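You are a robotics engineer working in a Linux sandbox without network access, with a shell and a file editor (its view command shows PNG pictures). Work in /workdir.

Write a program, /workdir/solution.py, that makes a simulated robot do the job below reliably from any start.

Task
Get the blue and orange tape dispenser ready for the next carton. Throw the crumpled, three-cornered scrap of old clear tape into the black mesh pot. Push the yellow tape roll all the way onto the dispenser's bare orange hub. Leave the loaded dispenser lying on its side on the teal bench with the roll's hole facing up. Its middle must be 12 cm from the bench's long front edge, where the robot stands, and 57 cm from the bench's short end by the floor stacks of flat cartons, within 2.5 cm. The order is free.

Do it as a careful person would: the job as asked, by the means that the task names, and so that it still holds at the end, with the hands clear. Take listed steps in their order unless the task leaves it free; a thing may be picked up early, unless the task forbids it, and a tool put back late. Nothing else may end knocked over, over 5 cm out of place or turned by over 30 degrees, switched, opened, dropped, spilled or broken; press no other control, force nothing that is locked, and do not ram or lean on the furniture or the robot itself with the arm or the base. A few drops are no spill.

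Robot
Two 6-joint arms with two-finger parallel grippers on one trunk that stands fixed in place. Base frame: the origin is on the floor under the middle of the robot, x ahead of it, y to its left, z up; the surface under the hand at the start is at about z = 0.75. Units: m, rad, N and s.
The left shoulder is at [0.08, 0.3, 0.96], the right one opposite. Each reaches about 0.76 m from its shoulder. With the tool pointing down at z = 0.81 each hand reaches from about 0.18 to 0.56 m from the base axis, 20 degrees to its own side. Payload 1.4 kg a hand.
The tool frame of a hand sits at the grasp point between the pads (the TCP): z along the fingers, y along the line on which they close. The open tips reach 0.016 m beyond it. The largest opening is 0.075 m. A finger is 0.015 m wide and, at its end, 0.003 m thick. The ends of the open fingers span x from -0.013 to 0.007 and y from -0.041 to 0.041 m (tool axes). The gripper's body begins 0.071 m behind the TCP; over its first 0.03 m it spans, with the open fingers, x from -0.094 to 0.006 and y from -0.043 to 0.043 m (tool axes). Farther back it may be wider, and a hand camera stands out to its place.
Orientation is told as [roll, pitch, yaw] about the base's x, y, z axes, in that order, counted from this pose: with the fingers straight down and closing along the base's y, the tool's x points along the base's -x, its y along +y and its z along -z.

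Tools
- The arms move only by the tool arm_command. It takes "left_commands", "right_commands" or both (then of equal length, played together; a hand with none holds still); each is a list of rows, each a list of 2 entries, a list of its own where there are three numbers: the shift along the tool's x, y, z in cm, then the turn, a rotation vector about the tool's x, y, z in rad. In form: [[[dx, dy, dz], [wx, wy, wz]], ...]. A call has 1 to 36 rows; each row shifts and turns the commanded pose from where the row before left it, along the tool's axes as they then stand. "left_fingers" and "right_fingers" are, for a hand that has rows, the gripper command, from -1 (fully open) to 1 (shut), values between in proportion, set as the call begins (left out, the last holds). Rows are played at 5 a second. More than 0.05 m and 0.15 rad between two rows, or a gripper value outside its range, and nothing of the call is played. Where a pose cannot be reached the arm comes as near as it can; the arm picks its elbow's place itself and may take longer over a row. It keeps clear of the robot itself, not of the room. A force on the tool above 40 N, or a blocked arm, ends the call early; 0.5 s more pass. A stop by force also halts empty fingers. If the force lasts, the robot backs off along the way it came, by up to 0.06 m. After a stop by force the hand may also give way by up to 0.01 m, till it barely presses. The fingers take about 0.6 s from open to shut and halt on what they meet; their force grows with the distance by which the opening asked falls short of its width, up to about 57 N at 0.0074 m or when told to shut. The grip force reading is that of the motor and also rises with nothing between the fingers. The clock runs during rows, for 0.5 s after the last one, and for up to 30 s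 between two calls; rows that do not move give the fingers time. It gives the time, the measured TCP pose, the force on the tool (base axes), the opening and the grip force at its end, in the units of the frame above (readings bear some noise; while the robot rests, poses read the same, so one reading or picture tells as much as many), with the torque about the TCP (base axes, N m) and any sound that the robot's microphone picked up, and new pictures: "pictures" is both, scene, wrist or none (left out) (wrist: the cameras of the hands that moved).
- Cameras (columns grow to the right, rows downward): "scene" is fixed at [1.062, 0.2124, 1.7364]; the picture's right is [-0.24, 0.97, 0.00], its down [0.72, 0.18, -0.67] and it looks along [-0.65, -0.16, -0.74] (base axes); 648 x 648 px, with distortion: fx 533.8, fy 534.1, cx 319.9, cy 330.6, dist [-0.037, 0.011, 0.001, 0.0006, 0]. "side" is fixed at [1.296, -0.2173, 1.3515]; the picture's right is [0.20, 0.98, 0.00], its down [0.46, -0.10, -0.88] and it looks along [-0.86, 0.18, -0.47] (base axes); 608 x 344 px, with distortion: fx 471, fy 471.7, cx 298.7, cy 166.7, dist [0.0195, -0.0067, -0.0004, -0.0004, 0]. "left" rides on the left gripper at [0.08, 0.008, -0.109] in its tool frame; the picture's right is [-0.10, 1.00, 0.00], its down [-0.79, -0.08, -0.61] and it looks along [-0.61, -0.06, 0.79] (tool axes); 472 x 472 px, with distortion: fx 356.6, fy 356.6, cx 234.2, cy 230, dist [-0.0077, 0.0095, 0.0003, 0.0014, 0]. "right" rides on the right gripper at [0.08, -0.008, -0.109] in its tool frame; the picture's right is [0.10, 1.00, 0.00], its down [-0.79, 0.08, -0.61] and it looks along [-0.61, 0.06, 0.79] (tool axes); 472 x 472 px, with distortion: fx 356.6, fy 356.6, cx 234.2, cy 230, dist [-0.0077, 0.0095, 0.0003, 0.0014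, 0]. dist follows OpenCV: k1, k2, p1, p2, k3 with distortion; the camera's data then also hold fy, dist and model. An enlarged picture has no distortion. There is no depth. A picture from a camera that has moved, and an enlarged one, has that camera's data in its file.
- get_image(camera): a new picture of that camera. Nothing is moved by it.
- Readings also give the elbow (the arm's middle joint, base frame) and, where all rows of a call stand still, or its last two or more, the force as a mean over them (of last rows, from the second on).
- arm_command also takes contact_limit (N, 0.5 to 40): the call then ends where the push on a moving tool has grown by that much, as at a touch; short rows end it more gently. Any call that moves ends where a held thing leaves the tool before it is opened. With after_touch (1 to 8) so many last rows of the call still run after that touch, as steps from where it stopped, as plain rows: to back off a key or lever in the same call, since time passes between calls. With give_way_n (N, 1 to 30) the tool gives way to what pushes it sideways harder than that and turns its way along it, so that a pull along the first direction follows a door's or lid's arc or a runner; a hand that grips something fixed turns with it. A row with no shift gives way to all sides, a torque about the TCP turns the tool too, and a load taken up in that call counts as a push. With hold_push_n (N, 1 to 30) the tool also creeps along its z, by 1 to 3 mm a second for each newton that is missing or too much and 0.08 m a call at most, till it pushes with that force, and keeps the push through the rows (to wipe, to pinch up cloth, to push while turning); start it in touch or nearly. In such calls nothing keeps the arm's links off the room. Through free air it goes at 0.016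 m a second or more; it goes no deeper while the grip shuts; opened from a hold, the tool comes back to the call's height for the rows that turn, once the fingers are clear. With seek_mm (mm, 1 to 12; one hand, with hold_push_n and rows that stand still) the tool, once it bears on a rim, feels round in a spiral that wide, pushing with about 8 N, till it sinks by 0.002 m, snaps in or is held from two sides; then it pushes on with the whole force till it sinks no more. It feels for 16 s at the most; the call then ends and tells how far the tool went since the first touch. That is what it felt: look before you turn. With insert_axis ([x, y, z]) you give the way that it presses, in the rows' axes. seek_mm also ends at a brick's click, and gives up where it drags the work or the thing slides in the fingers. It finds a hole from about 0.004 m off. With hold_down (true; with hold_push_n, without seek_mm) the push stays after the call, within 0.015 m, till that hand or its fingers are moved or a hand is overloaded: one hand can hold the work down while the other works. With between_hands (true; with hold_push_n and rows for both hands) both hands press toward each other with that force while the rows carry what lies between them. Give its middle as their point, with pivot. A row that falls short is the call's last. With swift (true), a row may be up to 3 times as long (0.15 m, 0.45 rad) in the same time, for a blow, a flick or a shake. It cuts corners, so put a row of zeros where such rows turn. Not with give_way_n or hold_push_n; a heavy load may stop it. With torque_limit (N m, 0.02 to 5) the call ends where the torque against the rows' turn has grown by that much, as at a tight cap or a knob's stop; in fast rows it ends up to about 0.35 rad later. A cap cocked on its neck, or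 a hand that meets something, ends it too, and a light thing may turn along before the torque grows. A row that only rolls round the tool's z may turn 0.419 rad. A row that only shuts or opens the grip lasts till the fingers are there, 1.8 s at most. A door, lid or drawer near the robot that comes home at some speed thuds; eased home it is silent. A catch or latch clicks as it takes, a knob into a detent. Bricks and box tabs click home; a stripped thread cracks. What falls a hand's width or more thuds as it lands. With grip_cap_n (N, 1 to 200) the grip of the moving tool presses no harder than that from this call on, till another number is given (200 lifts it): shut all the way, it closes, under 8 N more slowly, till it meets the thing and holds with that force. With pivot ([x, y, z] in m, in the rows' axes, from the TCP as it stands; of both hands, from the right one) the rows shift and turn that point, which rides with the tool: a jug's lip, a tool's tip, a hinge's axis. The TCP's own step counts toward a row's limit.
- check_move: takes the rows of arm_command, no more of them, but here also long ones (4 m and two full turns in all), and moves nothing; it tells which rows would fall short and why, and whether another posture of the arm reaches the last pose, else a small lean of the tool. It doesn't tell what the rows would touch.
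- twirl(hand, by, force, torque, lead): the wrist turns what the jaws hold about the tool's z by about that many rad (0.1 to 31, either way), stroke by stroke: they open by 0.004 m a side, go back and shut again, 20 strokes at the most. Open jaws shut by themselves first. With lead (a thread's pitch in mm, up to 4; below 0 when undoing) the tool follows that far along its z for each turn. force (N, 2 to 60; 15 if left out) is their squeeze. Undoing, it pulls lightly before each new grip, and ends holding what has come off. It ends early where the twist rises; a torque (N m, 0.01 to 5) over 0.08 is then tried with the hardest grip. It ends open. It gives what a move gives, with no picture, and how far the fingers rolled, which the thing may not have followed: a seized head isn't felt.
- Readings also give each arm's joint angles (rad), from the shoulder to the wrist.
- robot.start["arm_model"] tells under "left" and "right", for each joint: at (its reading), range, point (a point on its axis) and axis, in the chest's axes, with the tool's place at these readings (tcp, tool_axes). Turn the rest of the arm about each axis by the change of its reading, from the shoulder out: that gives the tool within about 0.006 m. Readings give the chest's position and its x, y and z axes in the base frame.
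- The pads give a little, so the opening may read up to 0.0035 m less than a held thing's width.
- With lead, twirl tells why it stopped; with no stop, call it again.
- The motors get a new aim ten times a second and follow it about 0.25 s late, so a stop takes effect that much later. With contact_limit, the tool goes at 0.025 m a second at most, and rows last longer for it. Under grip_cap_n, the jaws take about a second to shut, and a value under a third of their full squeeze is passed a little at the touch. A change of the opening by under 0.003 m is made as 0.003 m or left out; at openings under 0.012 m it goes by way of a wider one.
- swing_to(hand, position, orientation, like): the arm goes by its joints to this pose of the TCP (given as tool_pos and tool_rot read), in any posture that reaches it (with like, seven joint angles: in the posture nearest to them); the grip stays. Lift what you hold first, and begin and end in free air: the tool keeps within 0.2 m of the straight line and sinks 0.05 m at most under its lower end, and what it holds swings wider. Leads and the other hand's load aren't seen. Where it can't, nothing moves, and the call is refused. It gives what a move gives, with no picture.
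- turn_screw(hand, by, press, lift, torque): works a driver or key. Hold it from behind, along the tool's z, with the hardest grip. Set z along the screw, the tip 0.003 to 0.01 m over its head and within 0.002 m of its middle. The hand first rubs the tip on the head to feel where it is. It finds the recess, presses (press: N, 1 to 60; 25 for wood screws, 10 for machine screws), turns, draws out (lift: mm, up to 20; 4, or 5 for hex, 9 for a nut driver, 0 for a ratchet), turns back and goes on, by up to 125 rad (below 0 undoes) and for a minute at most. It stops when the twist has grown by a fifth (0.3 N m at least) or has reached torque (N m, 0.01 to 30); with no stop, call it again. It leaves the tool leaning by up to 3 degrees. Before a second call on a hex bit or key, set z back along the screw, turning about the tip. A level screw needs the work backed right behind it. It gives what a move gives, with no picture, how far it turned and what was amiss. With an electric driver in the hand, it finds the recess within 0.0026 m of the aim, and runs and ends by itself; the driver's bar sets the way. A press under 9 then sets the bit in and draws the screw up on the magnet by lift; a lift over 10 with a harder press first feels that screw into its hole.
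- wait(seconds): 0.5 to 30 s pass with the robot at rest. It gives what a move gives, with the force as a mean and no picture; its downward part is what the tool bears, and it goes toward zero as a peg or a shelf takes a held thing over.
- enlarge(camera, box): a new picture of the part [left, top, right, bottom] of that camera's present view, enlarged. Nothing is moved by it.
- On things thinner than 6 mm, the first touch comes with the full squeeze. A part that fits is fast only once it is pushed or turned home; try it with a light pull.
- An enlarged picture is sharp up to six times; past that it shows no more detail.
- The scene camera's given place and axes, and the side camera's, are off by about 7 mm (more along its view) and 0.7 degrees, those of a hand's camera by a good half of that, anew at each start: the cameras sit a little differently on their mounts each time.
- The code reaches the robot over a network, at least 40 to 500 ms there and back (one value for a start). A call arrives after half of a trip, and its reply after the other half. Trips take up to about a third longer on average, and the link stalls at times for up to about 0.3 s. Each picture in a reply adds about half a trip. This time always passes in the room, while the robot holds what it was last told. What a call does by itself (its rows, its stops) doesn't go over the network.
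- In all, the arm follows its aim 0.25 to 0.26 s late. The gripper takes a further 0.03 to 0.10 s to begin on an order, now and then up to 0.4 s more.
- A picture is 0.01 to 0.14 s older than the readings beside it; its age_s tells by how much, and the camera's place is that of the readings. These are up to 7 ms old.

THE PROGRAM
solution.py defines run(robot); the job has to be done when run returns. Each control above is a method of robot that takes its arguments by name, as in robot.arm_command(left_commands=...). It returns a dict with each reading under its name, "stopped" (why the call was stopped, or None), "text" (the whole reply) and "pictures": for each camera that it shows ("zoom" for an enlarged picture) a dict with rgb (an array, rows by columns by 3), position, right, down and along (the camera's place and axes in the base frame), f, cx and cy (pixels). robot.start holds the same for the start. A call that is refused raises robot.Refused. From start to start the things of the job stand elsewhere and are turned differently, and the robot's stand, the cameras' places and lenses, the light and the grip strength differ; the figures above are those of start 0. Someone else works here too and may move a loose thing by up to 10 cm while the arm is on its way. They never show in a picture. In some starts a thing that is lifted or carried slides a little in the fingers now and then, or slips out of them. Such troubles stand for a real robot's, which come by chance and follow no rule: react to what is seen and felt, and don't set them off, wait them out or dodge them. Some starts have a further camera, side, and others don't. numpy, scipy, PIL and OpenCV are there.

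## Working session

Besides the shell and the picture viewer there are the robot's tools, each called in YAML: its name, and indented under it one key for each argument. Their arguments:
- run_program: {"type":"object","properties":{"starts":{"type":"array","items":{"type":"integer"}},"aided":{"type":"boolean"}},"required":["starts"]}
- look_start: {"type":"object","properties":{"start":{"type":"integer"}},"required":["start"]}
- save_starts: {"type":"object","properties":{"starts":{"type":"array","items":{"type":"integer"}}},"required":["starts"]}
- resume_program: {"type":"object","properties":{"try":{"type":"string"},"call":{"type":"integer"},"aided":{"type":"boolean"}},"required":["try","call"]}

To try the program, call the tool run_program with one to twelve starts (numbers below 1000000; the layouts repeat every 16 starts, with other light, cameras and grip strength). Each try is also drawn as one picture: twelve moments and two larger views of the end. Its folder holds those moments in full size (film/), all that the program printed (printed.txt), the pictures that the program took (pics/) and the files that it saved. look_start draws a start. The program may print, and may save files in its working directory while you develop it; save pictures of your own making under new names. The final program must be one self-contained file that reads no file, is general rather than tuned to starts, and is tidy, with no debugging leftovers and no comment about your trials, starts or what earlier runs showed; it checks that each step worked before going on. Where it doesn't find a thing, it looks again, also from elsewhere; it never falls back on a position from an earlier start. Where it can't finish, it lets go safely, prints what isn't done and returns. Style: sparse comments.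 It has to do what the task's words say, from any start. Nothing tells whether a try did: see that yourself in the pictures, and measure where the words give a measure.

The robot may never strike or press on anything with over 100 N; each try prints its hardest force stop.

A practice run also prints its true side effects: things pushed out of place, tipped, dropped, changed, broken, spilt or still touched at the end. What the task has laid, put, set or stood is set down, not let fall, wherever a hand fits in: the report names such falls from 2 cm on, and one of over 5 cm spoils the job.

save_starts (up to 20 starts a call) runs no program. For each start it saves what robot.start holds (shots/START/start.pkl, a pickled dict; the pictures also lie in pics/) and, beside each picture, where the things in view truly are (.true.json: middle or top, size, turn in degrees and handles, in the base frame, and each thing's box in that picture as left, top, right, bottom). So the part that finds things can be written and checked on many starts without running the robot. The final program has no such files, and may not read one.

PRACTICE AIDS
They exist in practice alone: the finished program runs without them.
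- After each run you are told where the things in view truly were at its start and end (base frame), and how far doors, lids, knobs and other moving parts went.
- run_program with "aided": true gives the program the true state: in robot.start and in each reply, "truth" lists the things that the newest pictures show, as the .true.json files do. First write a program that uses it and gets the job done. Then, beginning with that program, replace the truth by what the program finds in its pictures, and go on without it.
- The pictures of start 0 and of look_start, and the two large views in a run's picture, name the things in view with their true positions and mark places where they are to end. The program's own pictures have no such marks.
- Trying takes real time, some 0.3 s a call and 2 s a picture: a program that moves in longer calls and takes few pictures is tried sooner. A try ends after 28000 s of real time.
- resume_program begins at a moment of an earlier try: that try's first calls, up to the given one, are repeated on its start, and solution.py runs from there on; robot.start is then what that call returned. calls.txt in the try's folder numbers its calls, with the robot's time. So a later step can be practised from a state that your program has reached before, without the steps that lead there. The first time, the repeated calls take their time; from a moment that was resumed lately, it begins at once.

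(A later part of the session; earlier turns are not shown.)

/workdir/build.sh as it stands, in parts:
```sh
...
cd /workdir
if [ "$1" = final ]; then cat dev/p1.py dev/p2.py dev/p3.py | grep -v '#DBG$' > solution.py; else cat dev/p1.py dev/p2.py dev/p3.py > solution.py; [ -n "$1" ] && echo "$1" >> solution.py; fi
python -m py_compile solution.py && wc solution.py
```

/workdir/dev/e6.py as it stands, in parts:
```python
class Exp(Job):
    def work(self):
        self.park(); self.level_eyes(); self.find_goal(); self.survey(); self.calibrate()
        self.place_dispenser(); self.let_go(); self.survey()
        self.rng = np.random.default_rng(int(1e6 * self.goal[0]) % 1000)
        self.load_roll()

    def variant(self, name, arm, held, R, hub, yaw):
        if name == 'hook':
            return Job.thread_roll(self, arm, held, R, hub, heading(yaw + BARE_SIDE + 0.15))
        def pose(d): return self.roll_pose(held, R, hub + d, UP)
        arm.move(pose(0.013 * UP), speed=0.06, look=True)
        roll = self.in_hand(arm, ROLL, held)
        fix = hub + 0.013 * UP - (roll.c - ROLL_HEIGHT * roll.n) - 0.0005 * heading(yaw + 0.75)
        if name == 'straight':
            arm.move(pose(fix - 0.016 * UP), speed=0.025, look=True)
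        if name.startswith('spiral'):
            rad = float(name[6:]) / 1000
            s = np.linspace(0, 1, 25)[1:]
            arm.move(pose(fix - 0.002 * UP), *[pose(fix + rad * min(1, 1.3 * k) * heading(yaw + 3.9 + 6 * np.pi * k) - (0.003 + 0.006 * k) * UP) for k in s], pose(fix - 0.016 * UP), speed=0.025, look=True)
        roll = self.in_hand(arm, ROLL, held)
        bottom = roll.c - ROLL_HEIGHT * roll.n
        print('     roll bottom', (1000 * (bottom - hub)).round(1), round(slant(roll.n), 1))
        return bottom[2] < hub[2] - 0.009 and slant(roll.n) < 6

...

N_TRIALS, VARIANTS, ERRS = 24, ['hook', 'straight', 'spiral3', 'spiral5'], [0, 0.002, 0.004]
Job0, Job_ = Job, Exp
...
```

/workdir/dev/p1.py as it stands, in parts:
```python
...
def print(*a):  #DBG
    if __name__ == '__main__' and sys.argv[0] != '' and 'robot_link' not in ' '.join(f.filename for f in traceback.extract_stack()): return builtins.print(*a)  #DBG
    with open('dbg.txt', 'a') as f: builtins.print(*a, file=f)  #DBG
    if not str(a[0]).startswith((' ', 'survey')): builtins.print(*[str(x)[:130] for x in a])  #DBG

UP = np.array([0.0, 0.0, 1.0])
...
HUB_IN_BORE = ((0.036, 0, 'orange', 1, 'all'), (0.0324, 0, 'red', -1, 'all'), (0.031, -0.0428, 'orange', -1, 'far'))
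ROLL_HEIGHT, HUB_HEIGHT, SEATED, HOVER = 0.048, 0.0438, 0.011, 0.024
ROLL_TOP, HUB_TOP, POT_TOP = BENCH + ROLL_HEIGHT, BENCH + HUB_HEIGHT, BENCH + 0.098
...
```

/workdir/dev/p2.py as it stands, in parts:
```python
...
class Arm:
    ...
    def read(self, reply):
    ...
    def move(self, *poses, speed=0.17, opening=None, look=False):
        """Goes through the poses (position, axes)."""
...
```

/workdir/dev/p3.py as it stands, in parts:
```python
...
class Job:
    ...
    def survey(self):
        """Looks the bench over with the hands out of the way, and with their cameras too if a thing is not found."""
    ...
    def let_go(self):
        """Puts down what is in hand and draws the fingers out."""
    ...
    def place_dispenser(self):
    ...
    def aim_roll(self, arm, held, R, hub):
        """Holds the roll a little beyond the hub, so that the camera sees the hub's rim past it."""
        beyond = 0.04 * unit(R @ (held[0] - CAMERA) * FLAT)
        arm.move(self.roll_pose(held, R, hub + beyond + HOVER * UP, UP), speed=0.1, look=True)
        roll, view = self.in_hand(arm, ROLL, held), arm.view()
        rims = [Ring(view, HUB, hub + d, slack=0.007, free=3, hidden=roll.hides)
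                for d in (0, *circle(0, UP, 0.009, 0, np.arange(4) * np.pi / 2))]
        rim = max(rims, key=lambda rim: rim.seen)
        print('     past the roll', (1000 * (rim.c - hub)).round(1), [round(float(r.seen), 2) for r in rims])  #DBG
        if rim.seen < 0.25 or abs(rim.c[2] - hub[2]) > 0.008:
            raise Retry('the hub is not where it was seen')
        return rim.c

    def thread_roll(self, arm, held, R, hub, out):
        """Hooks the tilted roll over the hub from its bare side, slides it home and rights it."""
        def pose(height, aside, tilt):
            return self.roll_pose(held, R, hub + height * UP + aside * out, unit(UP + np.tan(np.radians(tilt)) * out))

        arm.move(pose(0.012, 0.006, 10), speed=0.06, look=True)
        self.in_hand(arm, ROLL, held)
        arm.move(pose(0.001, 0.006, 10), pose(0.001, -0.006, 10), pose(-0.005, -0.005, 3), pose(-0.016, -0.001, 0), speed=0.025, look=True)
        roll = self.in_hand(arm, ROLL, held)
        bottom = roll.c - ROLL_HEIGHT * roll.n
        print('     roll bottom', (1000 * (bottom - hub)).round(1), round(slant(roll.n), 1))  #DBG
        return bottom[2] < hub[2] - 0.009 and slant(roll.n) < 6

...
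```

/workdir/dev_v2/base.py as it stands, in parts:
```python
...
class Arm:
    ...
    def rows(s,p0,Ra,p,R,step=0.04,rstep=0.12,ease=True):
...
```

```bash
cd /workdir && for s in 15 107; do echo == $s; grep -E "RESULT|past the roll|roll bottom" runs/015_start$s/dbg.txt | cut -c1-120; done; tail -22 runs/015_start107/dbg.txt | cut -c1-170
```

```text
== 15
     past the roll [-1.3 -0.7  1.3] [0.53, 0.53, 0.14, 0.53, 0.53]
     roll bottom [ -1.8  -0.7 -17.5] 0.1
     past the roll [-2.6 -1.2  0. ] [0.53, 0.53, 0.13, 0.53, 0.03]
 RESULT hook err 0.0 36 z -2.5 True moved [-2.6 -1.2  0. ]
     roll bottom [  8.8 -10.2   9.7] 10.2
     past the roll [0.8 0.1 0.1] [0.51, 0.51, 0.15, 0.51, 0.51]
 RESULT straight err 0.0 36 z -2.5 False moved [0.8 0.1 0.1]
     roll bottom [ 5.9 -9.1 11.1] 7.7
     past the roll [ 0.3 -0.2 -0. ] [0.51, 0.51, 0.13, 0.51, 0.51]
 RESULT spiral3 err 0.0 36 z -2.5 False moved [ 0.3 -0.2 -0. ]
     roll bottom [ 4.3 -7.2 10.8] 8.0
     past the roll [ 0.4 -0.7  0.1] [0.5, 0.5, 0.15, 0.5, 0.5]
 RESULT spiral5 err 0.0 36 z -2.5 False moved [ 0.4 -0.7  0.1]
     roll bottom [ -1.3   1.  -18.4] 0.3
     past the roll [-0.1  1.1 -0.2] [0.53, 0.53, 0.11, 0.53, 0.53]
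 RESULT hook err 2.0 -104 z 0.2 True moved [-0.1  1.1 -0.2]
     roll bottom [ 3.9 -4.8  8.5] 7.1
     past the roll [-0.5  0.5  0.1] [0.52, 0.52, 0.14, 0.52, 0.03]
 RESULT straight err 2.0 -104 z 0.2 False moved [-0.5  0.5  0.1]
     roll bottom [ 3.3 -5.3  9.5] 5.8
     past the roll [ 0.4 -0.2 -0.2] [0.5, 0.5, 0.13, 0.5, 0.5]
 RESULT spiral3 err 2.0 -104 z 0.2 False moved [ 0.4 -0.2 -0.2]
     roll bottom [ 4.9 -7.1 10. ] 5.2
     past the roll [-0.6 -1.3  0.3] [0.5, 0.5, 0.1, 0.5, 0.5]
 RESULT spiral5 err 2.0 -104 z 0.2 False moved [-0.6 -1.3  0.3]
     roll bottom [-1.9 -3.9 -3.4] 3.8
     past the roll [-4.   0.2 -0.3] [0.48, 0.48, 0.48, 0.48, 0.48]
 RESULT hook err 4.0 -12 z -0.8 False moved [-4.   0.2 -0.3]
     roll bottom [ 6.9 -7.3  8.4] 8.8
     past the roll [-0.2  0.3  0.1] [0.52, 0.52, 0.12, 0.52, 0.52]
 RESULT straight err 4.0 -12 z -0.8 False moved [-0.2  0.3  0.1]
     roll bottom [ 5.9 -8.4  9.9] 6.5
     past the roll [ 0.4 -0.1  0. ] [0.49, 0.49, 0.13, 0.49, 0.49]
 RESULT spiral3 err 4.0 -12 z -0.8 False moved [ 0.4 -0.1  0. ]
     roll bottom [ 5.8 -7.9  8.9] 7.7
     past the roll [-0.1  0.1  0.1] [0.5, 0.5, 0.13, 0.5, 0.5]
 RESULT spiral5 err 4.0 -12 z -0.8 False moved [-0.1  0.1  0.1]
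     roll bottom [ -0.2   0.8 -19.1] 0.2
     past the roll [-0.6 -0.5 -0.3] [0.53, 0.53, 0.13, 0.53, 0.53]
 RESULT hook err 0.0 59 z 0.3 True moved [-0.6 -0.5 -0.3]
     roll bottom [ 6.  -5.3  8.9] 6.8
     past the roll [-0.1  0.9  0.3] [0.5, 0.5, 0.12, 0.5, 0.02]
 RESULT straight err 0.0 59 z 0.3 False moved [-0.1  0.9  0.3]
     roll bottom [ 4.9 -7.3  9.4] 6.4
     past the roll [-0.4 -1.   0. ] [0.51, 0.51, 0.12, 0.51, 0.51]
 RESULT spiral3 err 0.0 59 z 0.3 False moved [-0.4 -1.   0. ]
     roll bottom [ 5.4 -6.6  9.7] 5.4
     past the roll [-0.4 -1.   0. ] [0.5, 0.5, 0.11, 0.5, 0.5]
 RESULT spiral5 err 0.0 59 z 0.3 False moved [-0.4 -1.   0. ]
     roll bottom [ -0.3   0.3 -19.6] 0.1
     past the roll [-1.5 -2.   0.1] [0.49, 0.49, 0.12, 0.49, 0.49]
 RESULT hook err 2.0 169 z 0.7 True moved [-1.5 -2.   0.1]
     roll bottom [ 6.4 -5.3  8.6] 6.6
     past the roll [ 0.1  0.2 -0.2] [0.53, 0.53, 0.11, 0.53, 0.53]
 RESULT straight err 2.0 169 z 0.7 False moved [ 0.1  0.2 -0.2]
     roll bottom [ 5.5 -6.1 10.1] 4.8
     past the roll [ 0.2 -0.7  0.2] [0.48, 0.48, 0.11, 0.48, 0.48]
 RESULT spiral3 err 2.0 169 z 0.7 False moved [ 0.2 -0.7  0.2]
     roll bottom [ 4.5 -6.2 10.5] 4.1
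     past the roll [-1.5 -1.2 -0.2] [0.49, 0.49, 0.1, 0.49, 0.49]
 RESULT spiral5 err 2.0 169 z 0.7 False moved [-1.5 -1.2 -0.2]
     roll bottom [ 10.2 -10.5  11.5] 5.1
     past the roll [ 2.  -7.4  0.2] [0.43, 0.18, 0.12, 0.43, 0.43]
 RESULT hook err 4.0 174 z -0.7 False moved [ 2.  -7.4  0.2]
     roll bottom [ 6.6 -7.6 10.8] 6.5
     past the roll [ 0.6  0.2 -0.3] [0.52, 0.52, 0.11, 0.52, 0.52]
 RESULT straight err 4.0 174 z -0.7 False moved [ 0.6  0.2 -0.3]
     roll bottom [ 5.2 -7.1 11.7] 5.1
     past the roll [-0.5 -0.6  0.5] [0.5, 0.5, 0.11, 0.5, 0.5]
 RESULT spiral3 err 4.0 174 z -0.7 False moved [-0.5 -0.6  0.5]
     roll bottom [ 5.5 -8.1 11.3] 5.0
     past the roll [ 0.3 -4.1 -0.2] [0.51, 0.51, 0.13, 0.51, 0.51]
 RESULT spiral5 err 4.0 174 z -0.7 False moved [ 0.3 -4.1 -0.2]
== 107
     past the roll [ 0.4 -0.2  1.2] [0.39, 0.39, 0.39, 0.39, 0.39]
     roll bottom [ -3.8  -2.  -14.3] 3.6
     past the roll [-4.8 -1.2  0. ] [0.3, 0.04, 0.3, 0.3, 0.3]
 RESULT hook err 0.0 41 z 0.9 True moved [-4.8 -1.2  0. ]
     roll bottom [ 13.2 -16.    8.9] 6.5
     past the roll [  7.8 -11.4   0.2] [0.16, 0.16, 0.16, 0.13, 0.43]
 RESULT straight err 0.0 41 z 0.9 False moved [  7.8 -11.4   0.2]
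     roll bottom [ 10.4 -15.4  10. ] 5.4
     past the roll [  4.9 -10.    0.6] [0.14, 0.43, 0.14, 0.13, 0.43]
 RESULT spiral3 err 0.0 41 z 0.9 False moved [  4.9 -10.    0.6]
     roll bottom [ -2.1  -1.6 -17. ] 0.3
     past the roll [-0.4 -0.3 -0.2] [0.35, 0.35, 0.35, 0.35, 0.35]
 RESULT spiral5 err 0.0 41 z 0.9 True moved [-0.4 -0.3 -0.2]
     roll bottom [ -0.   -1.6 -14.9] 0.4
     past the roll [-1.5  1.2 -0. ] [0.28, 0.28, 0.28, 0.28, 0.28]
 RESULT hook err 2.0 51 z 1.4 True moved [-1.5  1.2 -0. ]
     roll bottom [ 12.2 -15.6   8.7] 6.3
     past the roll [  3.6 -10.4   0.2] [0.34, 0.06, 0.15, 0.34, 0.34]
 RESULT straight err 2.0 51 z 1.4 False moved [  3.6 -10.4   0.2]
     roll bottom [ 10.8 -14.5   9.3] 5.5
     past the roll [  5.5 -10.    0.1] [0.34, 0.06, 0.34, 0.34, 0.34]
 RESULT spiral3 err 2.0 51 z 1.4 False moved [  5.5 -10.    0.1]
     roll bottom [ -2.8   1.3 -17.9] 0.3
     past the roll [-3.6  2.1  0.1] [0.3, 0.04, 0.3, 0.1, 0.3]
 RESULT spiral5 err 2.0 51 z 1.4 True moved [-3.6  2.1  0.1]
     roll bottom [  0.3  -3.6 -13.4] 0.8
     past the roll [-1.   0.4 -0. ] [0.3, 0.3, 0.3, 0.3, 0.3]
 RESULT hook err 4.0 -15 z -0.2 True moved [-1.   0.4 -0. ]
     roll bottom [  0.8   0.1 -14.4] 0.5
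     past the roll [-2.3  3.7  0.2] [0.31, 0.31, 0.31, 0.1, 0.31]
 RESULT straight err 4.0 -15 z -0.2 True moved [-2.3  3.7  0.2]
     roll bottom [ -0.3   0.4 -18. ] 0.5
     past the roll [-1.8  5.5 -0.2] [0.25, 0.25, 0.25, 0.11, 0.25]
   move left 212.5 [0.4155 0.0462 0.8195] miss [ 0.8 -0.4  0.8] [-0.3 -0.4 -0.1] f [0.3, -0.5, -0.3] op 0.0122
     held [0.4121 0.0025 0.8279] [-0.5  0.2] 0.5 in tool [ -8.1 -42.9  -8.8]
     roll bottom [  0.8   0.1 -14.4] 0.5
   move left 214.4 [0.4148 0.0478 0.8557] miss [-0.6  1.6 -2.4] [ 0.1  0.1 -0. ] f [0.6, -0.6, -3.6] op 0.0122
   move left 215.8 [0.4477 0.02   0.8584] miss [-1.3  0.5  0.3] [-0.  -0.3 -0.3] f [-10.3, 8.7, -2.8] op 0.0122
     held [ 0.444  -0.0237  0.867 ] [-0.2  0.1] 0.51 in tool [ -8.  -43.   -9.2]
     past the roll [-2.3  3.7  0.2] [0.31, 0.31, 0.31, 0.1, 0.31]
 RESULT straight err 4.0 -15 z -0.2 True moved [-2.3  3.7  0.2]
   move left 218.1 [0.4123 0.0488 0.8461] miss [-0.6 -0.9 -0.8] [-0.4 -0.2 -0.3] f [2.3, -4.5, -2.1] op 0.0122
     held [0.4087 0.0056 0.855 ] [-0.2  0.5] 0.5 in tool [ -8.  -42.5  -9.3]
   move left 226.7 [0.4122 0.0498 0.8165] miss [-1.5 -0.1 -1.7] [ 0.1 -0.2 -0.2] f [3.3, -2.2, -0.8] op 0.0122
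     held [0.4088 0.0061 0.8244] [-0.3 -0.3] 0.49 in tool [ -8.1 -42.9  -8.7]
     roll bottom [ -0.3   0.4 -18. ] 0.5
   move left 230.1 [0.4119 0.0502 0.8564] miss [-0.3  0.4 -2. ] [0.2 0.2 0.1] f [-1.2, 1.8, -3.2] op 0.0122
   move left 231.6 [0.4475 0.0238 0.8589] miss [0.8 0.7 0.4] [-0.1 -0.4  0.2] f [-6.7, 6.5, -1.6] op 0.0118
     held [ 0.4436 -0.0199  0.8621] [ 0.2 -1.2] 0.55 in tool [ -6.1 -43.4  -4. ]
     past the roll [-1.8  5.5 -0.2] [0.25, 0.25, 0.25, 0.11, 0.25]
Retry('the hub is not where it was seen')
   move left 235.0 [0.4973 0.1967 0.8564] miss [-1.3  0.1 -3.8] [ 0.2 -0.1  0.1] f [-1.3, -0.2, -3.6] op 0.0118
   move left 237.3 [0.4992 0.1984 0.7924] miss [ 0.5  1.9 -0.6] [ 0.  -0.2 -0.1] f [-0.3, -1.0, 0.9] op 0.0118
   grip left 238.9 0.03 -> 0.0298 0.0 [0.5005 0.1977 0.7927] 
   move left 242.5 [0.2186 0.4924 0.957 ] miss [-1.4  2.4 -3. ] [-0.2  0.2 -0.2] f [-3.1, -4.2, -1.8] op 0.0298
```

```bash
cd /workdir && awk '/plan the roll/{f=1} f' runs/015_start15/dbg.txt | sed -n 1,75p | cut -c1-150; ls runs/015_start15/pics | grep png | sed -n 32,62p | tr '\n' ' '
```

```text
  plan the roll 0.03 ['left', 1.0] [-20, -20] [(0, np.float64(0.0)), (0, np.float64(0.0))]
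   move left 77.2 [0.3123 0.1327 0.8614] miss [-0.3 -0.5 -1.4] [-0.3  0.1 -0.1] f [-0.2, 0.2, 1.9] op 0.0398
     ring hub 124 [0.3008 0.0896 0.7918] [ 0.35 -0.09] 0.92
     sighted off [-1.8 -1.  -2. ]
   move left 80.2 [0.4065 0.2477 0.8952] miss [ 0.1  3.2 -1. ] [0.2 0.1 0.1] f [-3.4, -0.6, -0.4] op 0.0398
     ring roll 179 [0.3941 0.2033 0.7965] [ 0.29 -0.23] 0.97
     sighted off [-2.3  1.4 -0.7]
   move left 81.9 [0.4047 0.2461 0.8343] miss [ 0.7  0.1 -1.3] [ 0.3  0.1 -0.1] f [-0.2, 0.1, 1.1] op 0.0398
     ring roll 158 [0.3941 0.2011 0.7963] [ 0.11 -0.21] 0.88
     sighted off [ 0.  -2.2 -0.2]
   move left 83.8 [0.4041 0.2437 0.7946] miss [ 0.1 -0.  -0.8] [ 0.2  0.2 -0.1] f [0.1, 0.1, 1.1] op 0.0398
   grip left 85.6 0 -> 0.0126 55.8 [0.4042 0.2429 0.7941] 
     held [0.3981 0.1999 0.7974] [0.6 0.8] 0.64 in tool [ -8.4 -42.6  -3.3]
   move left 87.7 [0.4041 0.243  0.8586] miss [-0.2  0.1 -2. ] [0.  0.4 0.1] f [0.2, 1.1, -3.1] op 0.0126
     held [0.3978 0.2001 0.8617] [0.9 0.7] 0.64 in tool [ -8.5 -42.5  -3.1]
   move left 90.5 [0.3353 0.1042 0.8603] miss [ 0.   0.1 -1.1] [ 0.1  0.3 -0. ] f [-3.6, 3.6, -1.8] op 0.0126
     held [0.3288 0.0613 0.8626] [ 0.3 -0.1] 0.65 in tool [ -8.4 -42.5  -3. ]
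     past the roll [-1.3 -0.7  1.3] [0.53, 0.53, 0.14, 0.53, 0.53]
   move left 93.2 [0.3121 0.1452 0.8388] miss [ 0.5  1.4 -1.6] [ 0.4 -0.2  0.1] f [6.3, -3.4, -2.6] op 0.0126
     held [0.3065 0.1034 0.8485] [4.2 8.7] 0.65 in tool [ -8.5 -42.2  -3.5]
   move left 97.4 [0.3043 0.1309 0.8186] miss [-1.   0.3 -1.2] [ 0.   0.3 -0.2] f [-3.5, 2.8, 1.6] op 0.0126
     held [0.2978 0.0881 0.8211] [ 0.1 -0.1] 0.65 in tool [ -8.4 -42.5  -3.2]
     roll bottom [ -1.8  -0.7 -17.5] 0.1
   move left 99.6 [0.3035 0.1319 0.8605] miss [-0.8  1.  -1.9] [0.1 0.3 0.2] f [0.1, 0.1, -3.9] op 0.0126
   move left 101.1 [0.3339 0.1029 0.8611] miss [-0.1 -0.4 -1.4] [ 0.2  0.3 -0.1] f [-4.0, 3.2, -1.0] op 0.0126
     held [0.3273 0.0603 0.8637] [ 0.4 -0.2] 0.65 in tool [ -8.2 -42.3  -3.2]
     past the roll [-2.6 -1.2  0. ] [0.53, 0.53, 0.13, 0.53, 0.03]
 RESULT hook err 0.0 36 z -2.5 True moved [-2.6 -1.2  0. ]
   move left 103.8 [0.3112 0.1239 0.8531] miss [ 7.8 -6.4  4.1] [-1.5 -1.4  0.6] f [5.0, -5.1, 0.0] op 0.0126
     held [0.305  0.081  0.8567] [-1.4  1.6] 0.65 in tool [ -8.3 -42.6  -3.1]
   move left 106.7 [0.3109 0.1265 0.8385] miss [ 16.3 -11.9  23.4] [-4.7 -3.1  1.1] f [0.5, 3.0, 15.7] op 0.0132
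     held [0.3035 0.0857 0.8476] [-2.6  9.8] 0.62 in tool [ -6.6 -41.4  -6.7]
     roll bottom [  8.8 -10.2   9.7] 10.2
   move left 108.7 [0.3106 0.1265 0.8613] miss [-0.3 -0.  -1.6] [ 0.1  0.2 -0.2] f [-0.7, 1.3, -4.1] op 0.0124
   move left 110.0 [0.3326 0.1002 0.8626] miss [-0.3 -0.7 -0.3] [ 0.   0.1 -0.1] f [-3.4, 3.8, -0.7] op 0.0124
     held [0.3258 0.0573 0.8611] [ 0.1 -4.7] 0.66 in tool [ -8.1 -42.6  -3.1]
     past the roll [0.8 0.1 0.1] [0.51, 0.51, 0.15, 0.51, 0.51]
 RESULT straight err 0.0 36 z -2.5 False moved [0.8 0.1 0.1]
   move left 112.5 [0.3089 0.1233 0.8528] miss [ 4.5 -7.4  3. ] [-1.9 -1.1  0.3] f [4.5, -4.4, 0.5] op 0.0124
     held [0.3024 0.0806 0.8565] [-1.   1.8] 0.67 in tool [ -8.2 -42.5  -3.5]
   move left 120.3 [0.3096 0.1263 0.842 ] miss [ 10.4 -12.8  26.5] [-4.7 -2.2 -0.1] f [-0.7, 3.1, 18.2] op 0.0128
     held [0.3019 0.0849 0.8494] [-1.9  7.5] 0.65 in tool [ -7.2 -41.8  -5.4]
     roll bottom [ 5.9 -9.1 11.1] 7.7
   move left 122.1 [0.3091 0.1262 0.8616] miss [-0.5 -0.1 -1.4] [0.  0.2 0.1] f [0.6, -0.1, -2.9] op 0.0124
   move left 123.4 [0.3331 0.1022 0.8615] miss [-0.1  0.8 -1.4] [ 0.2  0.3 -0.2] f [-3.8, 4.4, -2.9] op 0.0124
     held [0.3261 0.0594 0.8615] [ 0.3 -3. ] 0.66 in tool [ -8.  -42.5  -3.2]
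     past the roll [ 0.3 -0.2 -0. ] [0.51, 0.51, 0.13, 0.51, 0.51]
 RESULT spiral3 err 0.0 36 z -2.5 False moved [ 0.3 -0.2 -0. ]
   move left 125.9 [0.3086 0.1255 0.8526] miss [ 3.8 -4.7  3. ] [-1.8 -0.6  0.3] f [4.7, -4.5, 0.8] op 0.0124
     held [0.3018 0.0828 0.8559] [-0.6  1.8] 0.66 in tool [ -7.9 -42.6  -3. ]
   move left 133.7 [0.3096 0.128  0.8414] miss [ 8.6 -8.3 24.8] [-3.6 -1.3 -0.2] f [-0.7, 3.3, 18.4] op 0.013
     held [0.3013 0.087  0.8491] [-1.   7.9] 0.65 in tool [ -6.5 -41.6  -6.3]
     roll bottom [ 4.3 -7.2 10.8] 8.0
   move left 135.5 [0.309  0.1282 0.8609] miss [-0.6  0.2 -2.2] [-0.1  0.3 -0. ] f [0.6, -0.1, -3.8] op 0.0124
   move left 136.9 [0.3335 0.1027 0.8628] miss [-0.5  1.9 -0.4] [0.1 0.2 0.2] f [1.3, 0.4, -0.1] op 0.0124
     held [0.327  0.0599 0.8612] [ 0.3 -4.6] 0.64 in tool [ -8.1 -42.4  -2.6]
     past the roll [ 0.4 -0.7  0.1] [0.5, 0.5, 0.15, 0.5, 0.5]
 RESULT spiral5 err 0.0 36 z -2.5 False moved [ 0.4 -0.7  0.1]
   move left 139.6 [0.3132 0.1444 0.8416] miss [ 0.5  2.4 -2.3] [0.4 0.1 0.2] f [3.8, -3.2, -1.2] op 0.0124
     held [0.3073 0.1026 0.8506] [4.4 8.6] 0.63 in tool [ -8.1 -42.3  -3.1]
   move left 143.8 [0.3063 0.131  0.8214] miss [-0.3  2.1 -2. ] [-0.   0.4 -0.1] f [0.1, 1.2, -0.2] op 0.0124
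     held [0.2992 0.088  0.8231] [ 0.3 -0.2] 0.66 in tool [ -7.9 -42.7  -2.6]
     roll bottom [ -1.3   1.  -18.4] 0.3
   move left 146.1 [0.3048 0.1323 0.8606] miss [-1.5  1.4 -2.9] [0.1 0.3 0. ] f [-1.6, 2.9, -3.9] op 0.0124
   move left 147.6 [0.3332 0.102  0.861 ] miss [-0.1  0.8 -2.5] [ 0.1  0.3 -0.2] f [-4.6, 3.2, -1.9] op 0.0124
     held [0.3266 0.0589 0.8628] [ 0.5 -0.1] 0.67 in tool [ -8.5 -42.7  -2.6]
     past the roll [-0.1  1.1 -0.2] [0.53, 0.53, 0.11, 0.53, 0.53]
 RESULT hook err 2.0 -104 z 0.2 True moved [-0.1  1.1 -0.2]
   move left 150.1 [0.3106 0.1284 0.8539] miss [ 3.9 -3.   1.4] [-1.  -0.6  0.2] f [3.9, -4.1, -0.1] op 0.0124
     held [0.3039 0.0857 0.8564] [-0.6  0.9] 0.65 in tool [ -8.1 -42.5  -2.7]
   move left 152.7 [0.3107 0.1305 0.8428] miss [ 7.5 -3.7 21.6] [-2.3 -1.7 -0. ] f [-1.1, 4.1, 16.7] op 0.013
     held [0.3025 0.0892 0.8494] [-1.9  6.8] 0.65 in tool [ -6.6 -41.8  -6. ]
     roll bottom [ 3.9 -4.8  8.5] 7.1
   move left 154.5 [0.3108 0.131  0.8603] miss [ 0.1  0.5 -2.9] [-0.   0.4  0.1] f [0.1, -0.5, -2.6] op 0.0124
   move left 155.8 [0.3339 0.1024 0.8623] miss [-0.4  1.1 -0.9] [ 0.1  0.1 -0.2] f [-5.5, 4.5, -0.8] op 0.0124
049_left.png 050_left.png 053_left.png 054_left.png 055_left.png 057_left.png 058_left.png 061_left.png 062_left.png 064_left.png 066_left.png 068_left.png 069_left.png 072_left.png 073_left.png 074_left.png 077_left.png 078_left.png 079_left.png 082_left.png 083_left.png 084_left.png 087_left.png 088_left.png 089_left.png 092_left.png 093_left.png 094_left.png 097_left.png 098_left.png 099_left.png 
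```

```bash
cd /workdir && python - <<'E'
def sub(f,a,b):
    s=open(f).read(); assert s.count(a)==1,(f,a,s.count(a)); open(f,'w').write(s.replace(a,b))
p1,p2,p3='dev/p1.py','dev/p2.py','dev/p3.py'
sub(p3,"        arm.move(pose(0.012, 0.006, 10), speed=0.06, look=True)","        arm.move(pose(HOVER, 0.006, 0), pose(0.012, 0.006, 10), speed=0.06, look=True)")
sub(p1,"0.011, 0.024","0.011, 0.026")
sub(p3,"if rim.seen < 0.25 or","if rim.seen < 0.2 or")
e='dev/e6.py'
sub(e,"        self.place_dispenser(); self.let_go(); self.survey()\n","""        for step in (self.bin_scrap, self.place_dispenser):
            try: step()
            except Retry as e: print(repr(e))
            self.let_go(); self.survey()
""")
sub(e,"arm.move(pose(0.013 * UP), speed=0.06, look=True)","arm.move(pose(HOVER * UP), pose(0.019 * UP), speed=0.06, look=True)")
sub(e,"fix = hub + 0.013 * UP - (","fix = hub + 0.019 * UP - (")
sub(e,"rad * min(1, 1.3 * k)","rad * min(1, 2 * k)")
sub(e,"arm.move(pose(fix - 0.002 * UP), *[","arm.move(pose(fix + 0.002 * UP), *[")
sub(e,"- (0.003 + 0.006 * k) * UP","- (0.006 * k) * UP")
sub(e,"[0, 0.002, 0.004]","[0, 0.002, 0.004, 0.003]")
sub(e,"24, ['hook', 'straight', 'spiral3', 'spiral5']","32, ['hook', 'straight', 'spiral3', 'spiral5']")
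E
./build.sh && cat dev/e6.py >> solution.py && python -m py_compile solution.py
```

```text
 1283  8405 63897 solution.py
```

run_program:
  starts: [1,2,15,107]
  aided: true

```text
start 1: the program ran to its end; ended at 545 s after 188 calls; force stops 0; side effects: none; picture: runs/016_start1/film.png
truly, at the start (base frame, m): crumpled tape scrap middle [0.384, -0.057, 0.755], turned -164.0 degrees; pen pot top [0.43, -0.284, 0.754], turned 39.0 degrees; tape hub middle [0.517, 0.01, 0.773], turned to -0.1 degrees (shut 0.0, open 360.0); tape dispenser middle [0.528, -0.015, 0.78], turned 118.0 degrees; teal bench mat top [0.43, 0.07, 0.75], turned -90.0 degrees; pen pot middle [0.43, -0.284, 0.799], turned 39.0 degrees; marker pen middle [0.5, 0.4, 0.759], turned -90.0 degrees; new tape roll middle [0.45, 0.15, 0.774], turned -90.0 degrees; sleeve offcut middle [0.605, -0.41, 0.751], turned -90.0 degrees; sleeve offcut middle [0.63, -0.339, 0.747], turned -90.0 degrees; sleeve offcut middle [0.632, -0.348, 0.75], turned -89.0 degrees; sleeve offcut middle [0.635, -0.296, 0.747], turned -90.0 degrees; sleeve offcut middle [0.649, -0.395, 0.747], turned -90.0 degrees; sleeve offcut middle [0.671, -0.294, 0.747], turned -90.0 degrees; sleeve snippet middle [0.608, 0.486, 0.751], turned -90.0 degrees; tape brake middle [0.476, -0.012, 0.78], turned to -0.0 degrees (shut 0.0, open 7.0)
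truly, at the end (base frame, m): crumpled tape scrap middle [0.429, -0.285, 0.78], turned 100.0 degrees; pen pot top [0.43, -0.284, 0.754], turned 40.0 degrees; tape hub middle [0.33, 0.031, 0.773], turned to 63.7 degrees (shut 0.0, open 360.0); tape dispenser middle [0.35, 0.013, 0.78], turned 142.0 degrees; teal bench mat top [0.43, 0.07, 0.75], turned -90.0 degrees; pen pot middle [0.43, -0.284, 0.799], turned 40.0 degrees; marker pen middle [0.5, 0.4, 0.759], turned -90.0 degrees; sleeve snippet middle [0.608, 0.486, 0.751], turned -90.0 degrees; sleeve offcut middle [0.605, -0.41, 0.751], turned -90.0 degrees; new tape roll middle [0.451, 0.151, 0.774], turned -89.0 degrees
truly, parts that move: tape hub turns from 0 (shut) to 360 (open) degrees: -0.1 at the start, -9.3 to 63.7 on the way, 63.7 at the end; tape brake turns from 0 (shut) to 7 (open) degrees: -0 at the start, -0 to -0 on the way, -0 at the end; pressure roller turns from 0 (shut) to 360 (open) degrees: 0 at the start, 0 to 0.2 on the way, 0.2 at the end
Retry('end of trials')

start 2: the program ran to its end; ended at 482 s after 188 calls; force stops 0; side effects: none; picture: runs/016_start2/film.png
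truly, at the start (base frame, m): crumpled tape scrap middle [0.327, -0.034, 0.755], turned 10.0 degrees; pen pot top [0.526, -0.232, 0.754], turned 61.0 degrees; tape hub middle [0.513, -0.012, 0.773], turned to -0.1 degrees (shut 0.0, open 360.0); tape dispenser middle [0.524, -0.037, 0.78], turned 118.0 degrees; teal bench mat top [0.43, 0.07, 0.75], turned -90.0 degrees; pen pot middle [0.526, -0.232, 0.799], turned 61.0 degrees; marker pen middle [0.5, 0.4, 0.759], turned -90.0 degrees; new tape roll middle [0.45, 0.15, 0.774], turned -90.0 degrees; sleeve offcut middle [0.605, -0.41, 0.751], turned -90.0 degrees; sleeve offcut middle [0.63, -0.339, 0.747], turned -90.0 degrees; sleeve offcut middle [0.632, -0.348, 0.75], turned -89.0 degrees; sleeve offcut middle [0.635, -0.296, 0.747], turned -90.0 degrees; tape brake middle [0.472, -0.034, 0.78], turned to -0.0 degrees (shut 0.0, open 7.0); sleeve offcut middle [0.649, -0.395, 0.747], turned -90.0 degrees; sleeve offcut middle [0.671, -0.294, 0.747], turned -90.0 degrees; sleeve snippet middle [0.608, 0.486, 0.751], turned -90.0 degrees
truly, at the end (base frame, m): crumpled tape scrap middle [0.525, -0.225, 0.774], turned 124.0 degrees; pen pot top [0.526, -0.232, 0.754], turned 61.0 degrees; tape hub middle [0.335, 0.044, 0.773], turned to 4.1 degrees (shut 0.0, open 360.0); tape dispenser middle [0.352, 0.023, 0.78], turned 133.0 degrees; teal bench mat top [0.43, 0.07, 0.75], turned -90.0 degrees; marker pen middle [0.5, 0.4, 0.759], turned -90.0 degrees; pen pot middle [0.526, -0.232, 0.799], turned 61.0 degrees; sleeve snippet middle [0.608, 0.486, 0.751], turned -90.0 degrees; sleeve offcut middle [0.605, -0.41, 0.751], turned -90.0 degrees; new tape roll middle [0.449, 0.153, 0.774], turned -95.0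 degrees
truly, parts that move: tape hub turns from 0 (shut) to 360 (open) degrees: -0.1 at the start, -10.3 to 5.5 on the way, 4.1 at the end; tape brake turns from 0 (shut) to 7 (open) degrees: -0 at the start, -0 to -0 on the way, -0 at the end; pressure roller turns from 0 (shut) to 360 (open) degrees: 0 at the start, 0 to 0 on the way, 0 at the end
Retry('end of trials')

start 15: the program ran to its end; ended at 509 s after 188 calls; force stops 0; side effects: none; picture: runs/016_start15/film.png
truly, at the start (base frame, m): crumpled tape scrap middle [0.339, -0.092, 0.755], turned 96.0 degrees; pen pot top [0.498, -0.168, 0.754], turned -78.0 degrees; tape hub middle [0.415, 0.056, 0.773], turned to -0.1 degrees (shut 0.0, open 360.0); tape dispenser middle [0.426, 0.031, 0.78], turned 118.0 degrees; teal bench mat top [0.38, 0.12, 0.75], turned -90.0 degrees; new tape roll middle [0.4, 0.2, 0.774], turned -90.0 degrees; pen pot middle [0.498, -0.168, 0.799], turned -78.0 degrees; marker pen middle [0.45, 0.45, 0.759], turned -90.0 degrees; sleeve offcut middle [0.555, -0.36, 0.751], turned -90.0 degrees; sleeve offcut middle [0.582, -0.298, 0.75], turned -89.0 degrees; sleeve offcut middle [0.58, -0.289, 0.747], turned -90.0 degrees; sleeve offcut middle [0.585, -0.246, 0.747], turned -90.0 degrees; sleeve offcut middle [0.599, -0.345, 0.747], turned -90.0 degrees; sleeve offcut middle [0.621, -0.244, 0.747], turned -90.0 degrees; tape brake middle [0.374, 0.034, 0.78], turned to -0.0 degrees (shut 0.0, open 7.0); sleeve snippet middle [0.558, 0.536, 0.751], turned -90.0 degrees
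truly, at the end (base frame, m): crumpled tape scrap middle [0.494, -0.163, 0.774], turned 54.0 degrees; pen pot top [0.498, -0.168, 0.754], turned -78.0 degrees; tape hub middle [0.272, 0.073, 0.773], turned to 5.5 degrees (shut 0.0, open 360.0); tape dispenser middle [0.29, 0.053, 0.78], turned 135.0 degrees; teal bench mat top [0.38, 0.12, 0.75], turned -90.0 degrees; marker pen middle [0.45, 0.45, 0.759], turned -90.0 degrees; new tape roll middle [0.402, 0.203, 0.774], turned -88.0 degrees; sleeve snippet middle [0.558, 0.536, 0.751], turned -90.0 degrees; sleeve offcut middle [0.555, -0.36, 0.751], turned -90.0 degrees
truly, parts that move: tape hub turns from 0 (shut) to 360 (open) degrees: -0.1 at the start, -12 to 23 on the way, 5.5 at the end; tape brake turns from 0 (shut) to 7 (open) degrees: -0 at the start, -0 to -0 on the way, -0 at the end; pressure roller turns from 0 (shut) to 360 (open) degrees: 0 at the start, -0.4 to 0 on the way, -0.4 at the end
Retry('end of trials')

start 107: the program ran to its end; ended at 479 s after 188 calls; force stops 0; side effects: none; picture: runs/016_start107/film.png
truly, at the start (base frame, m): crumpled tape scrap middle [0.439, -0.148, 0.755], turned 91.0 degrees; pen pot top [0.461, -0.241, 0.754], turned 83.0 degrees; tape hub middle [0.488, 0.002, 0.773], turned to -0.1 degrees (shut 0.0, open 360.0); tape dispenser middle [0.499, -0.023, 0.78], turned 118.0 degrees; teal bench mat top [0.48, 0.07, 0.75], turned -90.0 degrees; pen pot middle [0.461, -0.241, 0.799], turned 83.0 degrees; new tape roll middle [0.5, 0.15, 0.774], turned -90.0 degrees; marker pen middle [0.55, 0.4, 0.759], turned -90.0 degrees; tape brake middle [0.447, -0.02, 0.78], turned to -0.0 degrees (shut 0.0, open 7.0); sleeve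 offcut middle [0.655, -0.41, 0.751], turned -90.0 degrees; pressure roller middle [0.554, -0.051, 0.78], turned to 0.0 degrees (shut 0.0, open 360.0); sleeve offcut middle [0.68, -0.339, 0.747], turned -90.0 degrees; sleeve offcut middle [0.682, -0.348, 0.75], turned -89.0 degrees; sleeve offcut middle [0.685, -0.296, 0.747], turned -90.0 degrees; sleeve offcut middle [0.699, -0.395, 0.747], turned -90.0 degrees; sleeve snippet middle [0.658, 0.486, 0.751], turned -90.0 degrees
truly, at the end (base frame, m): crumpled tape scrap middle [0.463, -0.245, 0.771], turned -155.0 degrees; pen pot top [0.461, -0.241, 0.754], turned 83.0 degrees; tape hub middle [0.347, 0.033, 0.773], turned to -19.4 degrees (shut 0.0, open 360.0); tape dispenser middle [0.371, 0.021, 0.78], turned 156.0 degrees; teal bench mat top [0.48, 0.07, 0.75], turned -90.0 degrees; pen pot middle [0.461, -0.241, 0.799], turned 83.0 degrees; marker pen middle [0.55, 0.4, 0.759], turned -90.0 degrees
truly, parts that move: tape hub turns from 0 (shut) to 360 (open) degrees: -0.1 at the start, -20.6 to 15.4 on the way, -19.4 at the end; tape brake turns from 0 (shut) to 7 (open) degrees: -0 at the start, -0 to -0 on the way, -0 at the end; pressure roller turns from 0 (shut) to 360 (open) degrees: 0 at the start, 0 to 0 on the way, 0 at the end
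Retry('end of trials')
```

```bash
cd /workdir && cat > t7.py <<'E'
import sys,re,glob,collections
for f in sorted(glob.glob(f'runs/{sys.argv[1]}_start*/dbg.txt')):
    print(f); rows=collections.OrderedDict(); last=''
    for l in open(f):
        if 'roll bottom' in l: last=re.findall(r'-?\d+\.\d*',l)
        m=re.match(r' RESULT (\w+) err (\S+) (\S+) z (\S+) (\w+) moved \[(.*)\]',l)
        if m:
            mv=[float(x) for x in m[6].split()]
            rows.setdefault((m[2],m[3],m[4]),[]).append(f"{m[1]:8s} {'OK  ' if m[5]=='True' else 'fail'} z{float(last[2]):5.0f} mv{(mv[0]**2+mv[1]**2)**.5:4.1f}")
    for k,v in rows.items(): print('  err %4s dir %4s z %4s |'%k,' | '.join(v))
E
python t7.py 016; grep -h -E "^     pot .*\[.*\]$|in pot" runs/016_start*/dbg.txt | grep -v "0.848" | tr '\n' ';'
```

```text
runs/016_start1/dbg.txt
  err  0.0 dir -140 z -1.4 | hook     OK   z  -17 mv 1.5 | straight fail z    0 mv 0.1 | spiral3  fail z    0 mv 2.1 | spiral5  OK   z  -12 mv 2.3
  err  2.0 dir   37 z -0.1 | hook     OK   z  -17 mv 1.5 | straight OK   z  -15 mv 0.8 | spiral3  fail z   -1 mv 2.0 | spiral5  OK   z  -18 mv 1.9
  err  4.0 dir  -72 z -0.8 | hook     OK   z  -17 mv 1.8 | straight fail z   -0 mv 0.2 | spiral3  fail z   -0 mv 1.1 | spiral5  fail z   -1 mv 1.7
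  err  3.0 dir  -55 z -0.6 | hook     OK   z  -16 mv 1.7 | straight fail z   -0 mv 0.5 | spiral3  OK   z  -16 mv 2.2 | spiral5  OK   z  -16 mv 1.3
  err  0.0 dir   69 z -0.4 | hook     OK   z  -16 mv 0.8 | straight OK   z  -16 mv 1.8 | spiral3  fail z   -1 mv 3.9 | spiral5  OK   z  -16 mv 2.1
  err  2.0 dir    7 z  0.5 | hook     OK   z  -17 mv 0.8 | straight OK   z  -14 mv 1.6 | spiral3  OK   z  -15 mv 4.0 | spiral5  OK   z  -17 mv 3.4
  err  4.0 dir  -71 z -0.6 | hook     OK   z  -18 mv 2.5 | straight fail z   -0 mv 1.6 | spiral3  fail z   -0 mv 1.9 | spiral5  fail z   -0 mv 2.7
  err  3.0 dir  162 z -1.3 | hook     OK   z  -16 mv 2.5 | straight fail z   -0 mv 3.5 | spiral3  fail z   -0 mv 1.4 | spiral5  fail z   -0 mv 4.3
runs/016_start107/dbg.txt
  err  0.0 dir  132 z  0.1 | hook     OK   z  -14 mv 1.7 | straight OK   z  -12 mv 1.2 | spiral3  fail z   -1 mv 3.0 | spiral5  OK   z  -14 mv 3.0
  err  2.0 dir   68 z -0.2 | hook     OK   z  -17 mv 2.7 | straight OK   z  -11 mv 1.6 | spiral3  fail z   -1 mv 1.3 | spiral5  OK   z  -15 mv 1.2
  err  4.0 dir  123 z -2.0 | hook     OK   z  -18 mv 3.4 | straight fail z    0 mv 4.4 | spiral3  fail z    1 mv 1.4 | spiral5  OK   z  -17 mv 3.5
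  err  3.0 dir -130 z -0.3 | hook     OK   z  -16 mv 2.7 | straight fail z   -1 mv 2.1 | spiral3  fail z   -1 mv 1.5 | spiral5  OK   z  -14 mv 1.8
  err  0.0 dir -135 z -0.4 | hook     OK   z  -16 mv 1.2 | straight OK   z  -14 mv 2.0 | spiral3  OK   z  -16 mv 2.2 | spiral5  OK   z  -15 mv 1.9
  err  2.0 dir   76 z -0.5 | hook     OK   z  -16 mv 3.0 | straight OK   z  -18 mv 5.0 | spiral3  OK   z  -12 mv 1.4 | spiral5  OK   z  -14 mv 2.6
  err  4.0 dir  146 z -1.2 | hook     OK   z  -16 mv 2.9 | straight fail z    0 mv 3.5 | spiral3  fail z    0 mv 2.2 | spiral5  OK   z  -14 mv 3.4
  err  3.0 dir   40 z  0.5 | hook     OK   z  -16 mv 2.8 | straight OK   z  -15 mv 2.5 | spiral3  OK   z  -13 mv 2.4 | spiral5  OK   z  -16 mv 5.0
runs/016_start15/dbg.txt
  err  0.0 dir   19 z  0.8 | hook     fail z    1 mv 9.6 | straight OK   z  -17 mv 0.7 | spiral3  fail z   -2 mv 0.8 | spiral5  OK   z  -19 mv 2.7
  err  2.0 dir   69 z  0.3 | hook     fail z    2 mv 9.7 | straight OK   z  -17 mv 0.3 | spiral3  OK   z  -16 mv 0.9 | spiral5  OK   z  -16 mv 1.3
  err  4.0 dir  -15 z -0.7 | hook     fail z    2 mv10.3 | straight OK   z  -15 mv 2.7 | spiral3  OK   z  -16 mv 3.7 | spiral5  OK   z  -17 mv 6.2
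  err  3.0 dir  161 z -0.1 | hook     OK   z  -17 mv 2.5 | straight fail z   -1 mv 0.3 | spiral3  fail z   -1 mv 1.1 | spiral5  fail z   -1 mv 3.7
  err  0.0 dir  -26 z  1.0 | hook     OK   z  -16 mv 0.8 | straight fail z   -2 mv 2.3 | spiral3  OK   z  -15 mv 1.7 | spiral5  OK   z  -15 mv 4.2
  err  2.0 dir  120 z -2.3 | hook     OK   z  -18 mv 1.5 | straight OK   z  -17 mv 1.9 | spiral3  OK   z  -18 mv 0.6 | spiral5  OK   z  -18 mv 1.8
  err  4.0 dir   97 z -1.3 | hook     fail z    4 mv15.7 | straight OK   z  -18 mv 2.6 | spiral3  fail z    0 mv 4.0 | spiral5  fail z    1 mv 3.4
  err  3.0 dir   14 z -0.2 | hook     OK   z  -12 mv 4.8 | straight OK   z  -16 mv 2.6 | spiral3  OK   z  -16 mv 3.5 | spiral5  OK   z  -17 mv 3.6
runs/016_start2/dbg.txt
  err  0.0 dir   82 z  0.2 | hook     OK   z  -14 mv 2.1 | straight OK   z  -16 mv 1.4 | spiral3  OK   z  -16 mv 1.5 | spiral5  OK   z  -13 mv 4.5
  err  2.0 dir  -24 z  0.9 | hook     OK   z  -16 mv 1.5 | straight OK   z  -15 mv 0.5 | spiral3  OK   z  -15 mv 1.2 | spiral5  OK   z  -15 mv 0.6
  err  4.0 dir   39 z  0.2 | hook     OK   z  -15 mv 3.1 | straight OK   z  -15 mv 2.6 | spiral3  OK   z  -16 mv 2.9 | spiral5  OK   z  -14 mv 2.0
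  err  3.0 dir  -23 z  0.1 | hook     OK   z  -16 mv 0.6 | straight fail z   -1 mv 3.5 | spiral3  OK   z  -16 mv 3.6 | spiral5  OK   z  -15 mv 1.6
  err  0.0 dir  141 z -0.7 | hook     OK   z  -16 mv 1.5 | straight OK   z  -17 mv 0.9 | spiral3  fail z    0 mv 0.8 | spiral5  fail z    0 mv 2.9
  err  2.0 dir -122 z  0.1 | hook     OK   z  -14 mv 2.1 | straight fail z   -1 mv 1.5 | spiral3  fail z   -1 mv 0.8 | spiral5  fail z   -1 mv 4.2
  err  4.0 dir   21 z  0.4 | hook     OK   z  -14 mv 1.8 | straight OK   z  -18 mv 6.6 | spiral3  OK   z  -17 mv 4.8 | spiral5  OK   z  -17 mv 4.2
  err  3.0 dir  -66 z -1.8 | hook     OK   z  -15 mv 0.6 | straight fail z   -0 mv 3.2 | spiral3  fail z    0 mv 4.5 | spiral5  OK   z  -14 mv 1.0
     in pot 0;     in pot 0;     in pot 0;     in pot 0;     pot 0.74 [-2. -4.  0.];     in pot 60;     in pot 0;     in pot 0;     in pot 0;     in pot 0;     pot 0.62 [-8. -6.  0.];     in pot 214;     in pot 0;     in pot 0;     in pot 0;     in pot 0;     pot 0.43 [-2.  4.  0.];     in pot 87;     in pot 0;     in pot 0;     in pot 0;     in pot 0;     pot 0.51 [-4. -6.  0.];     in pot 119;
```

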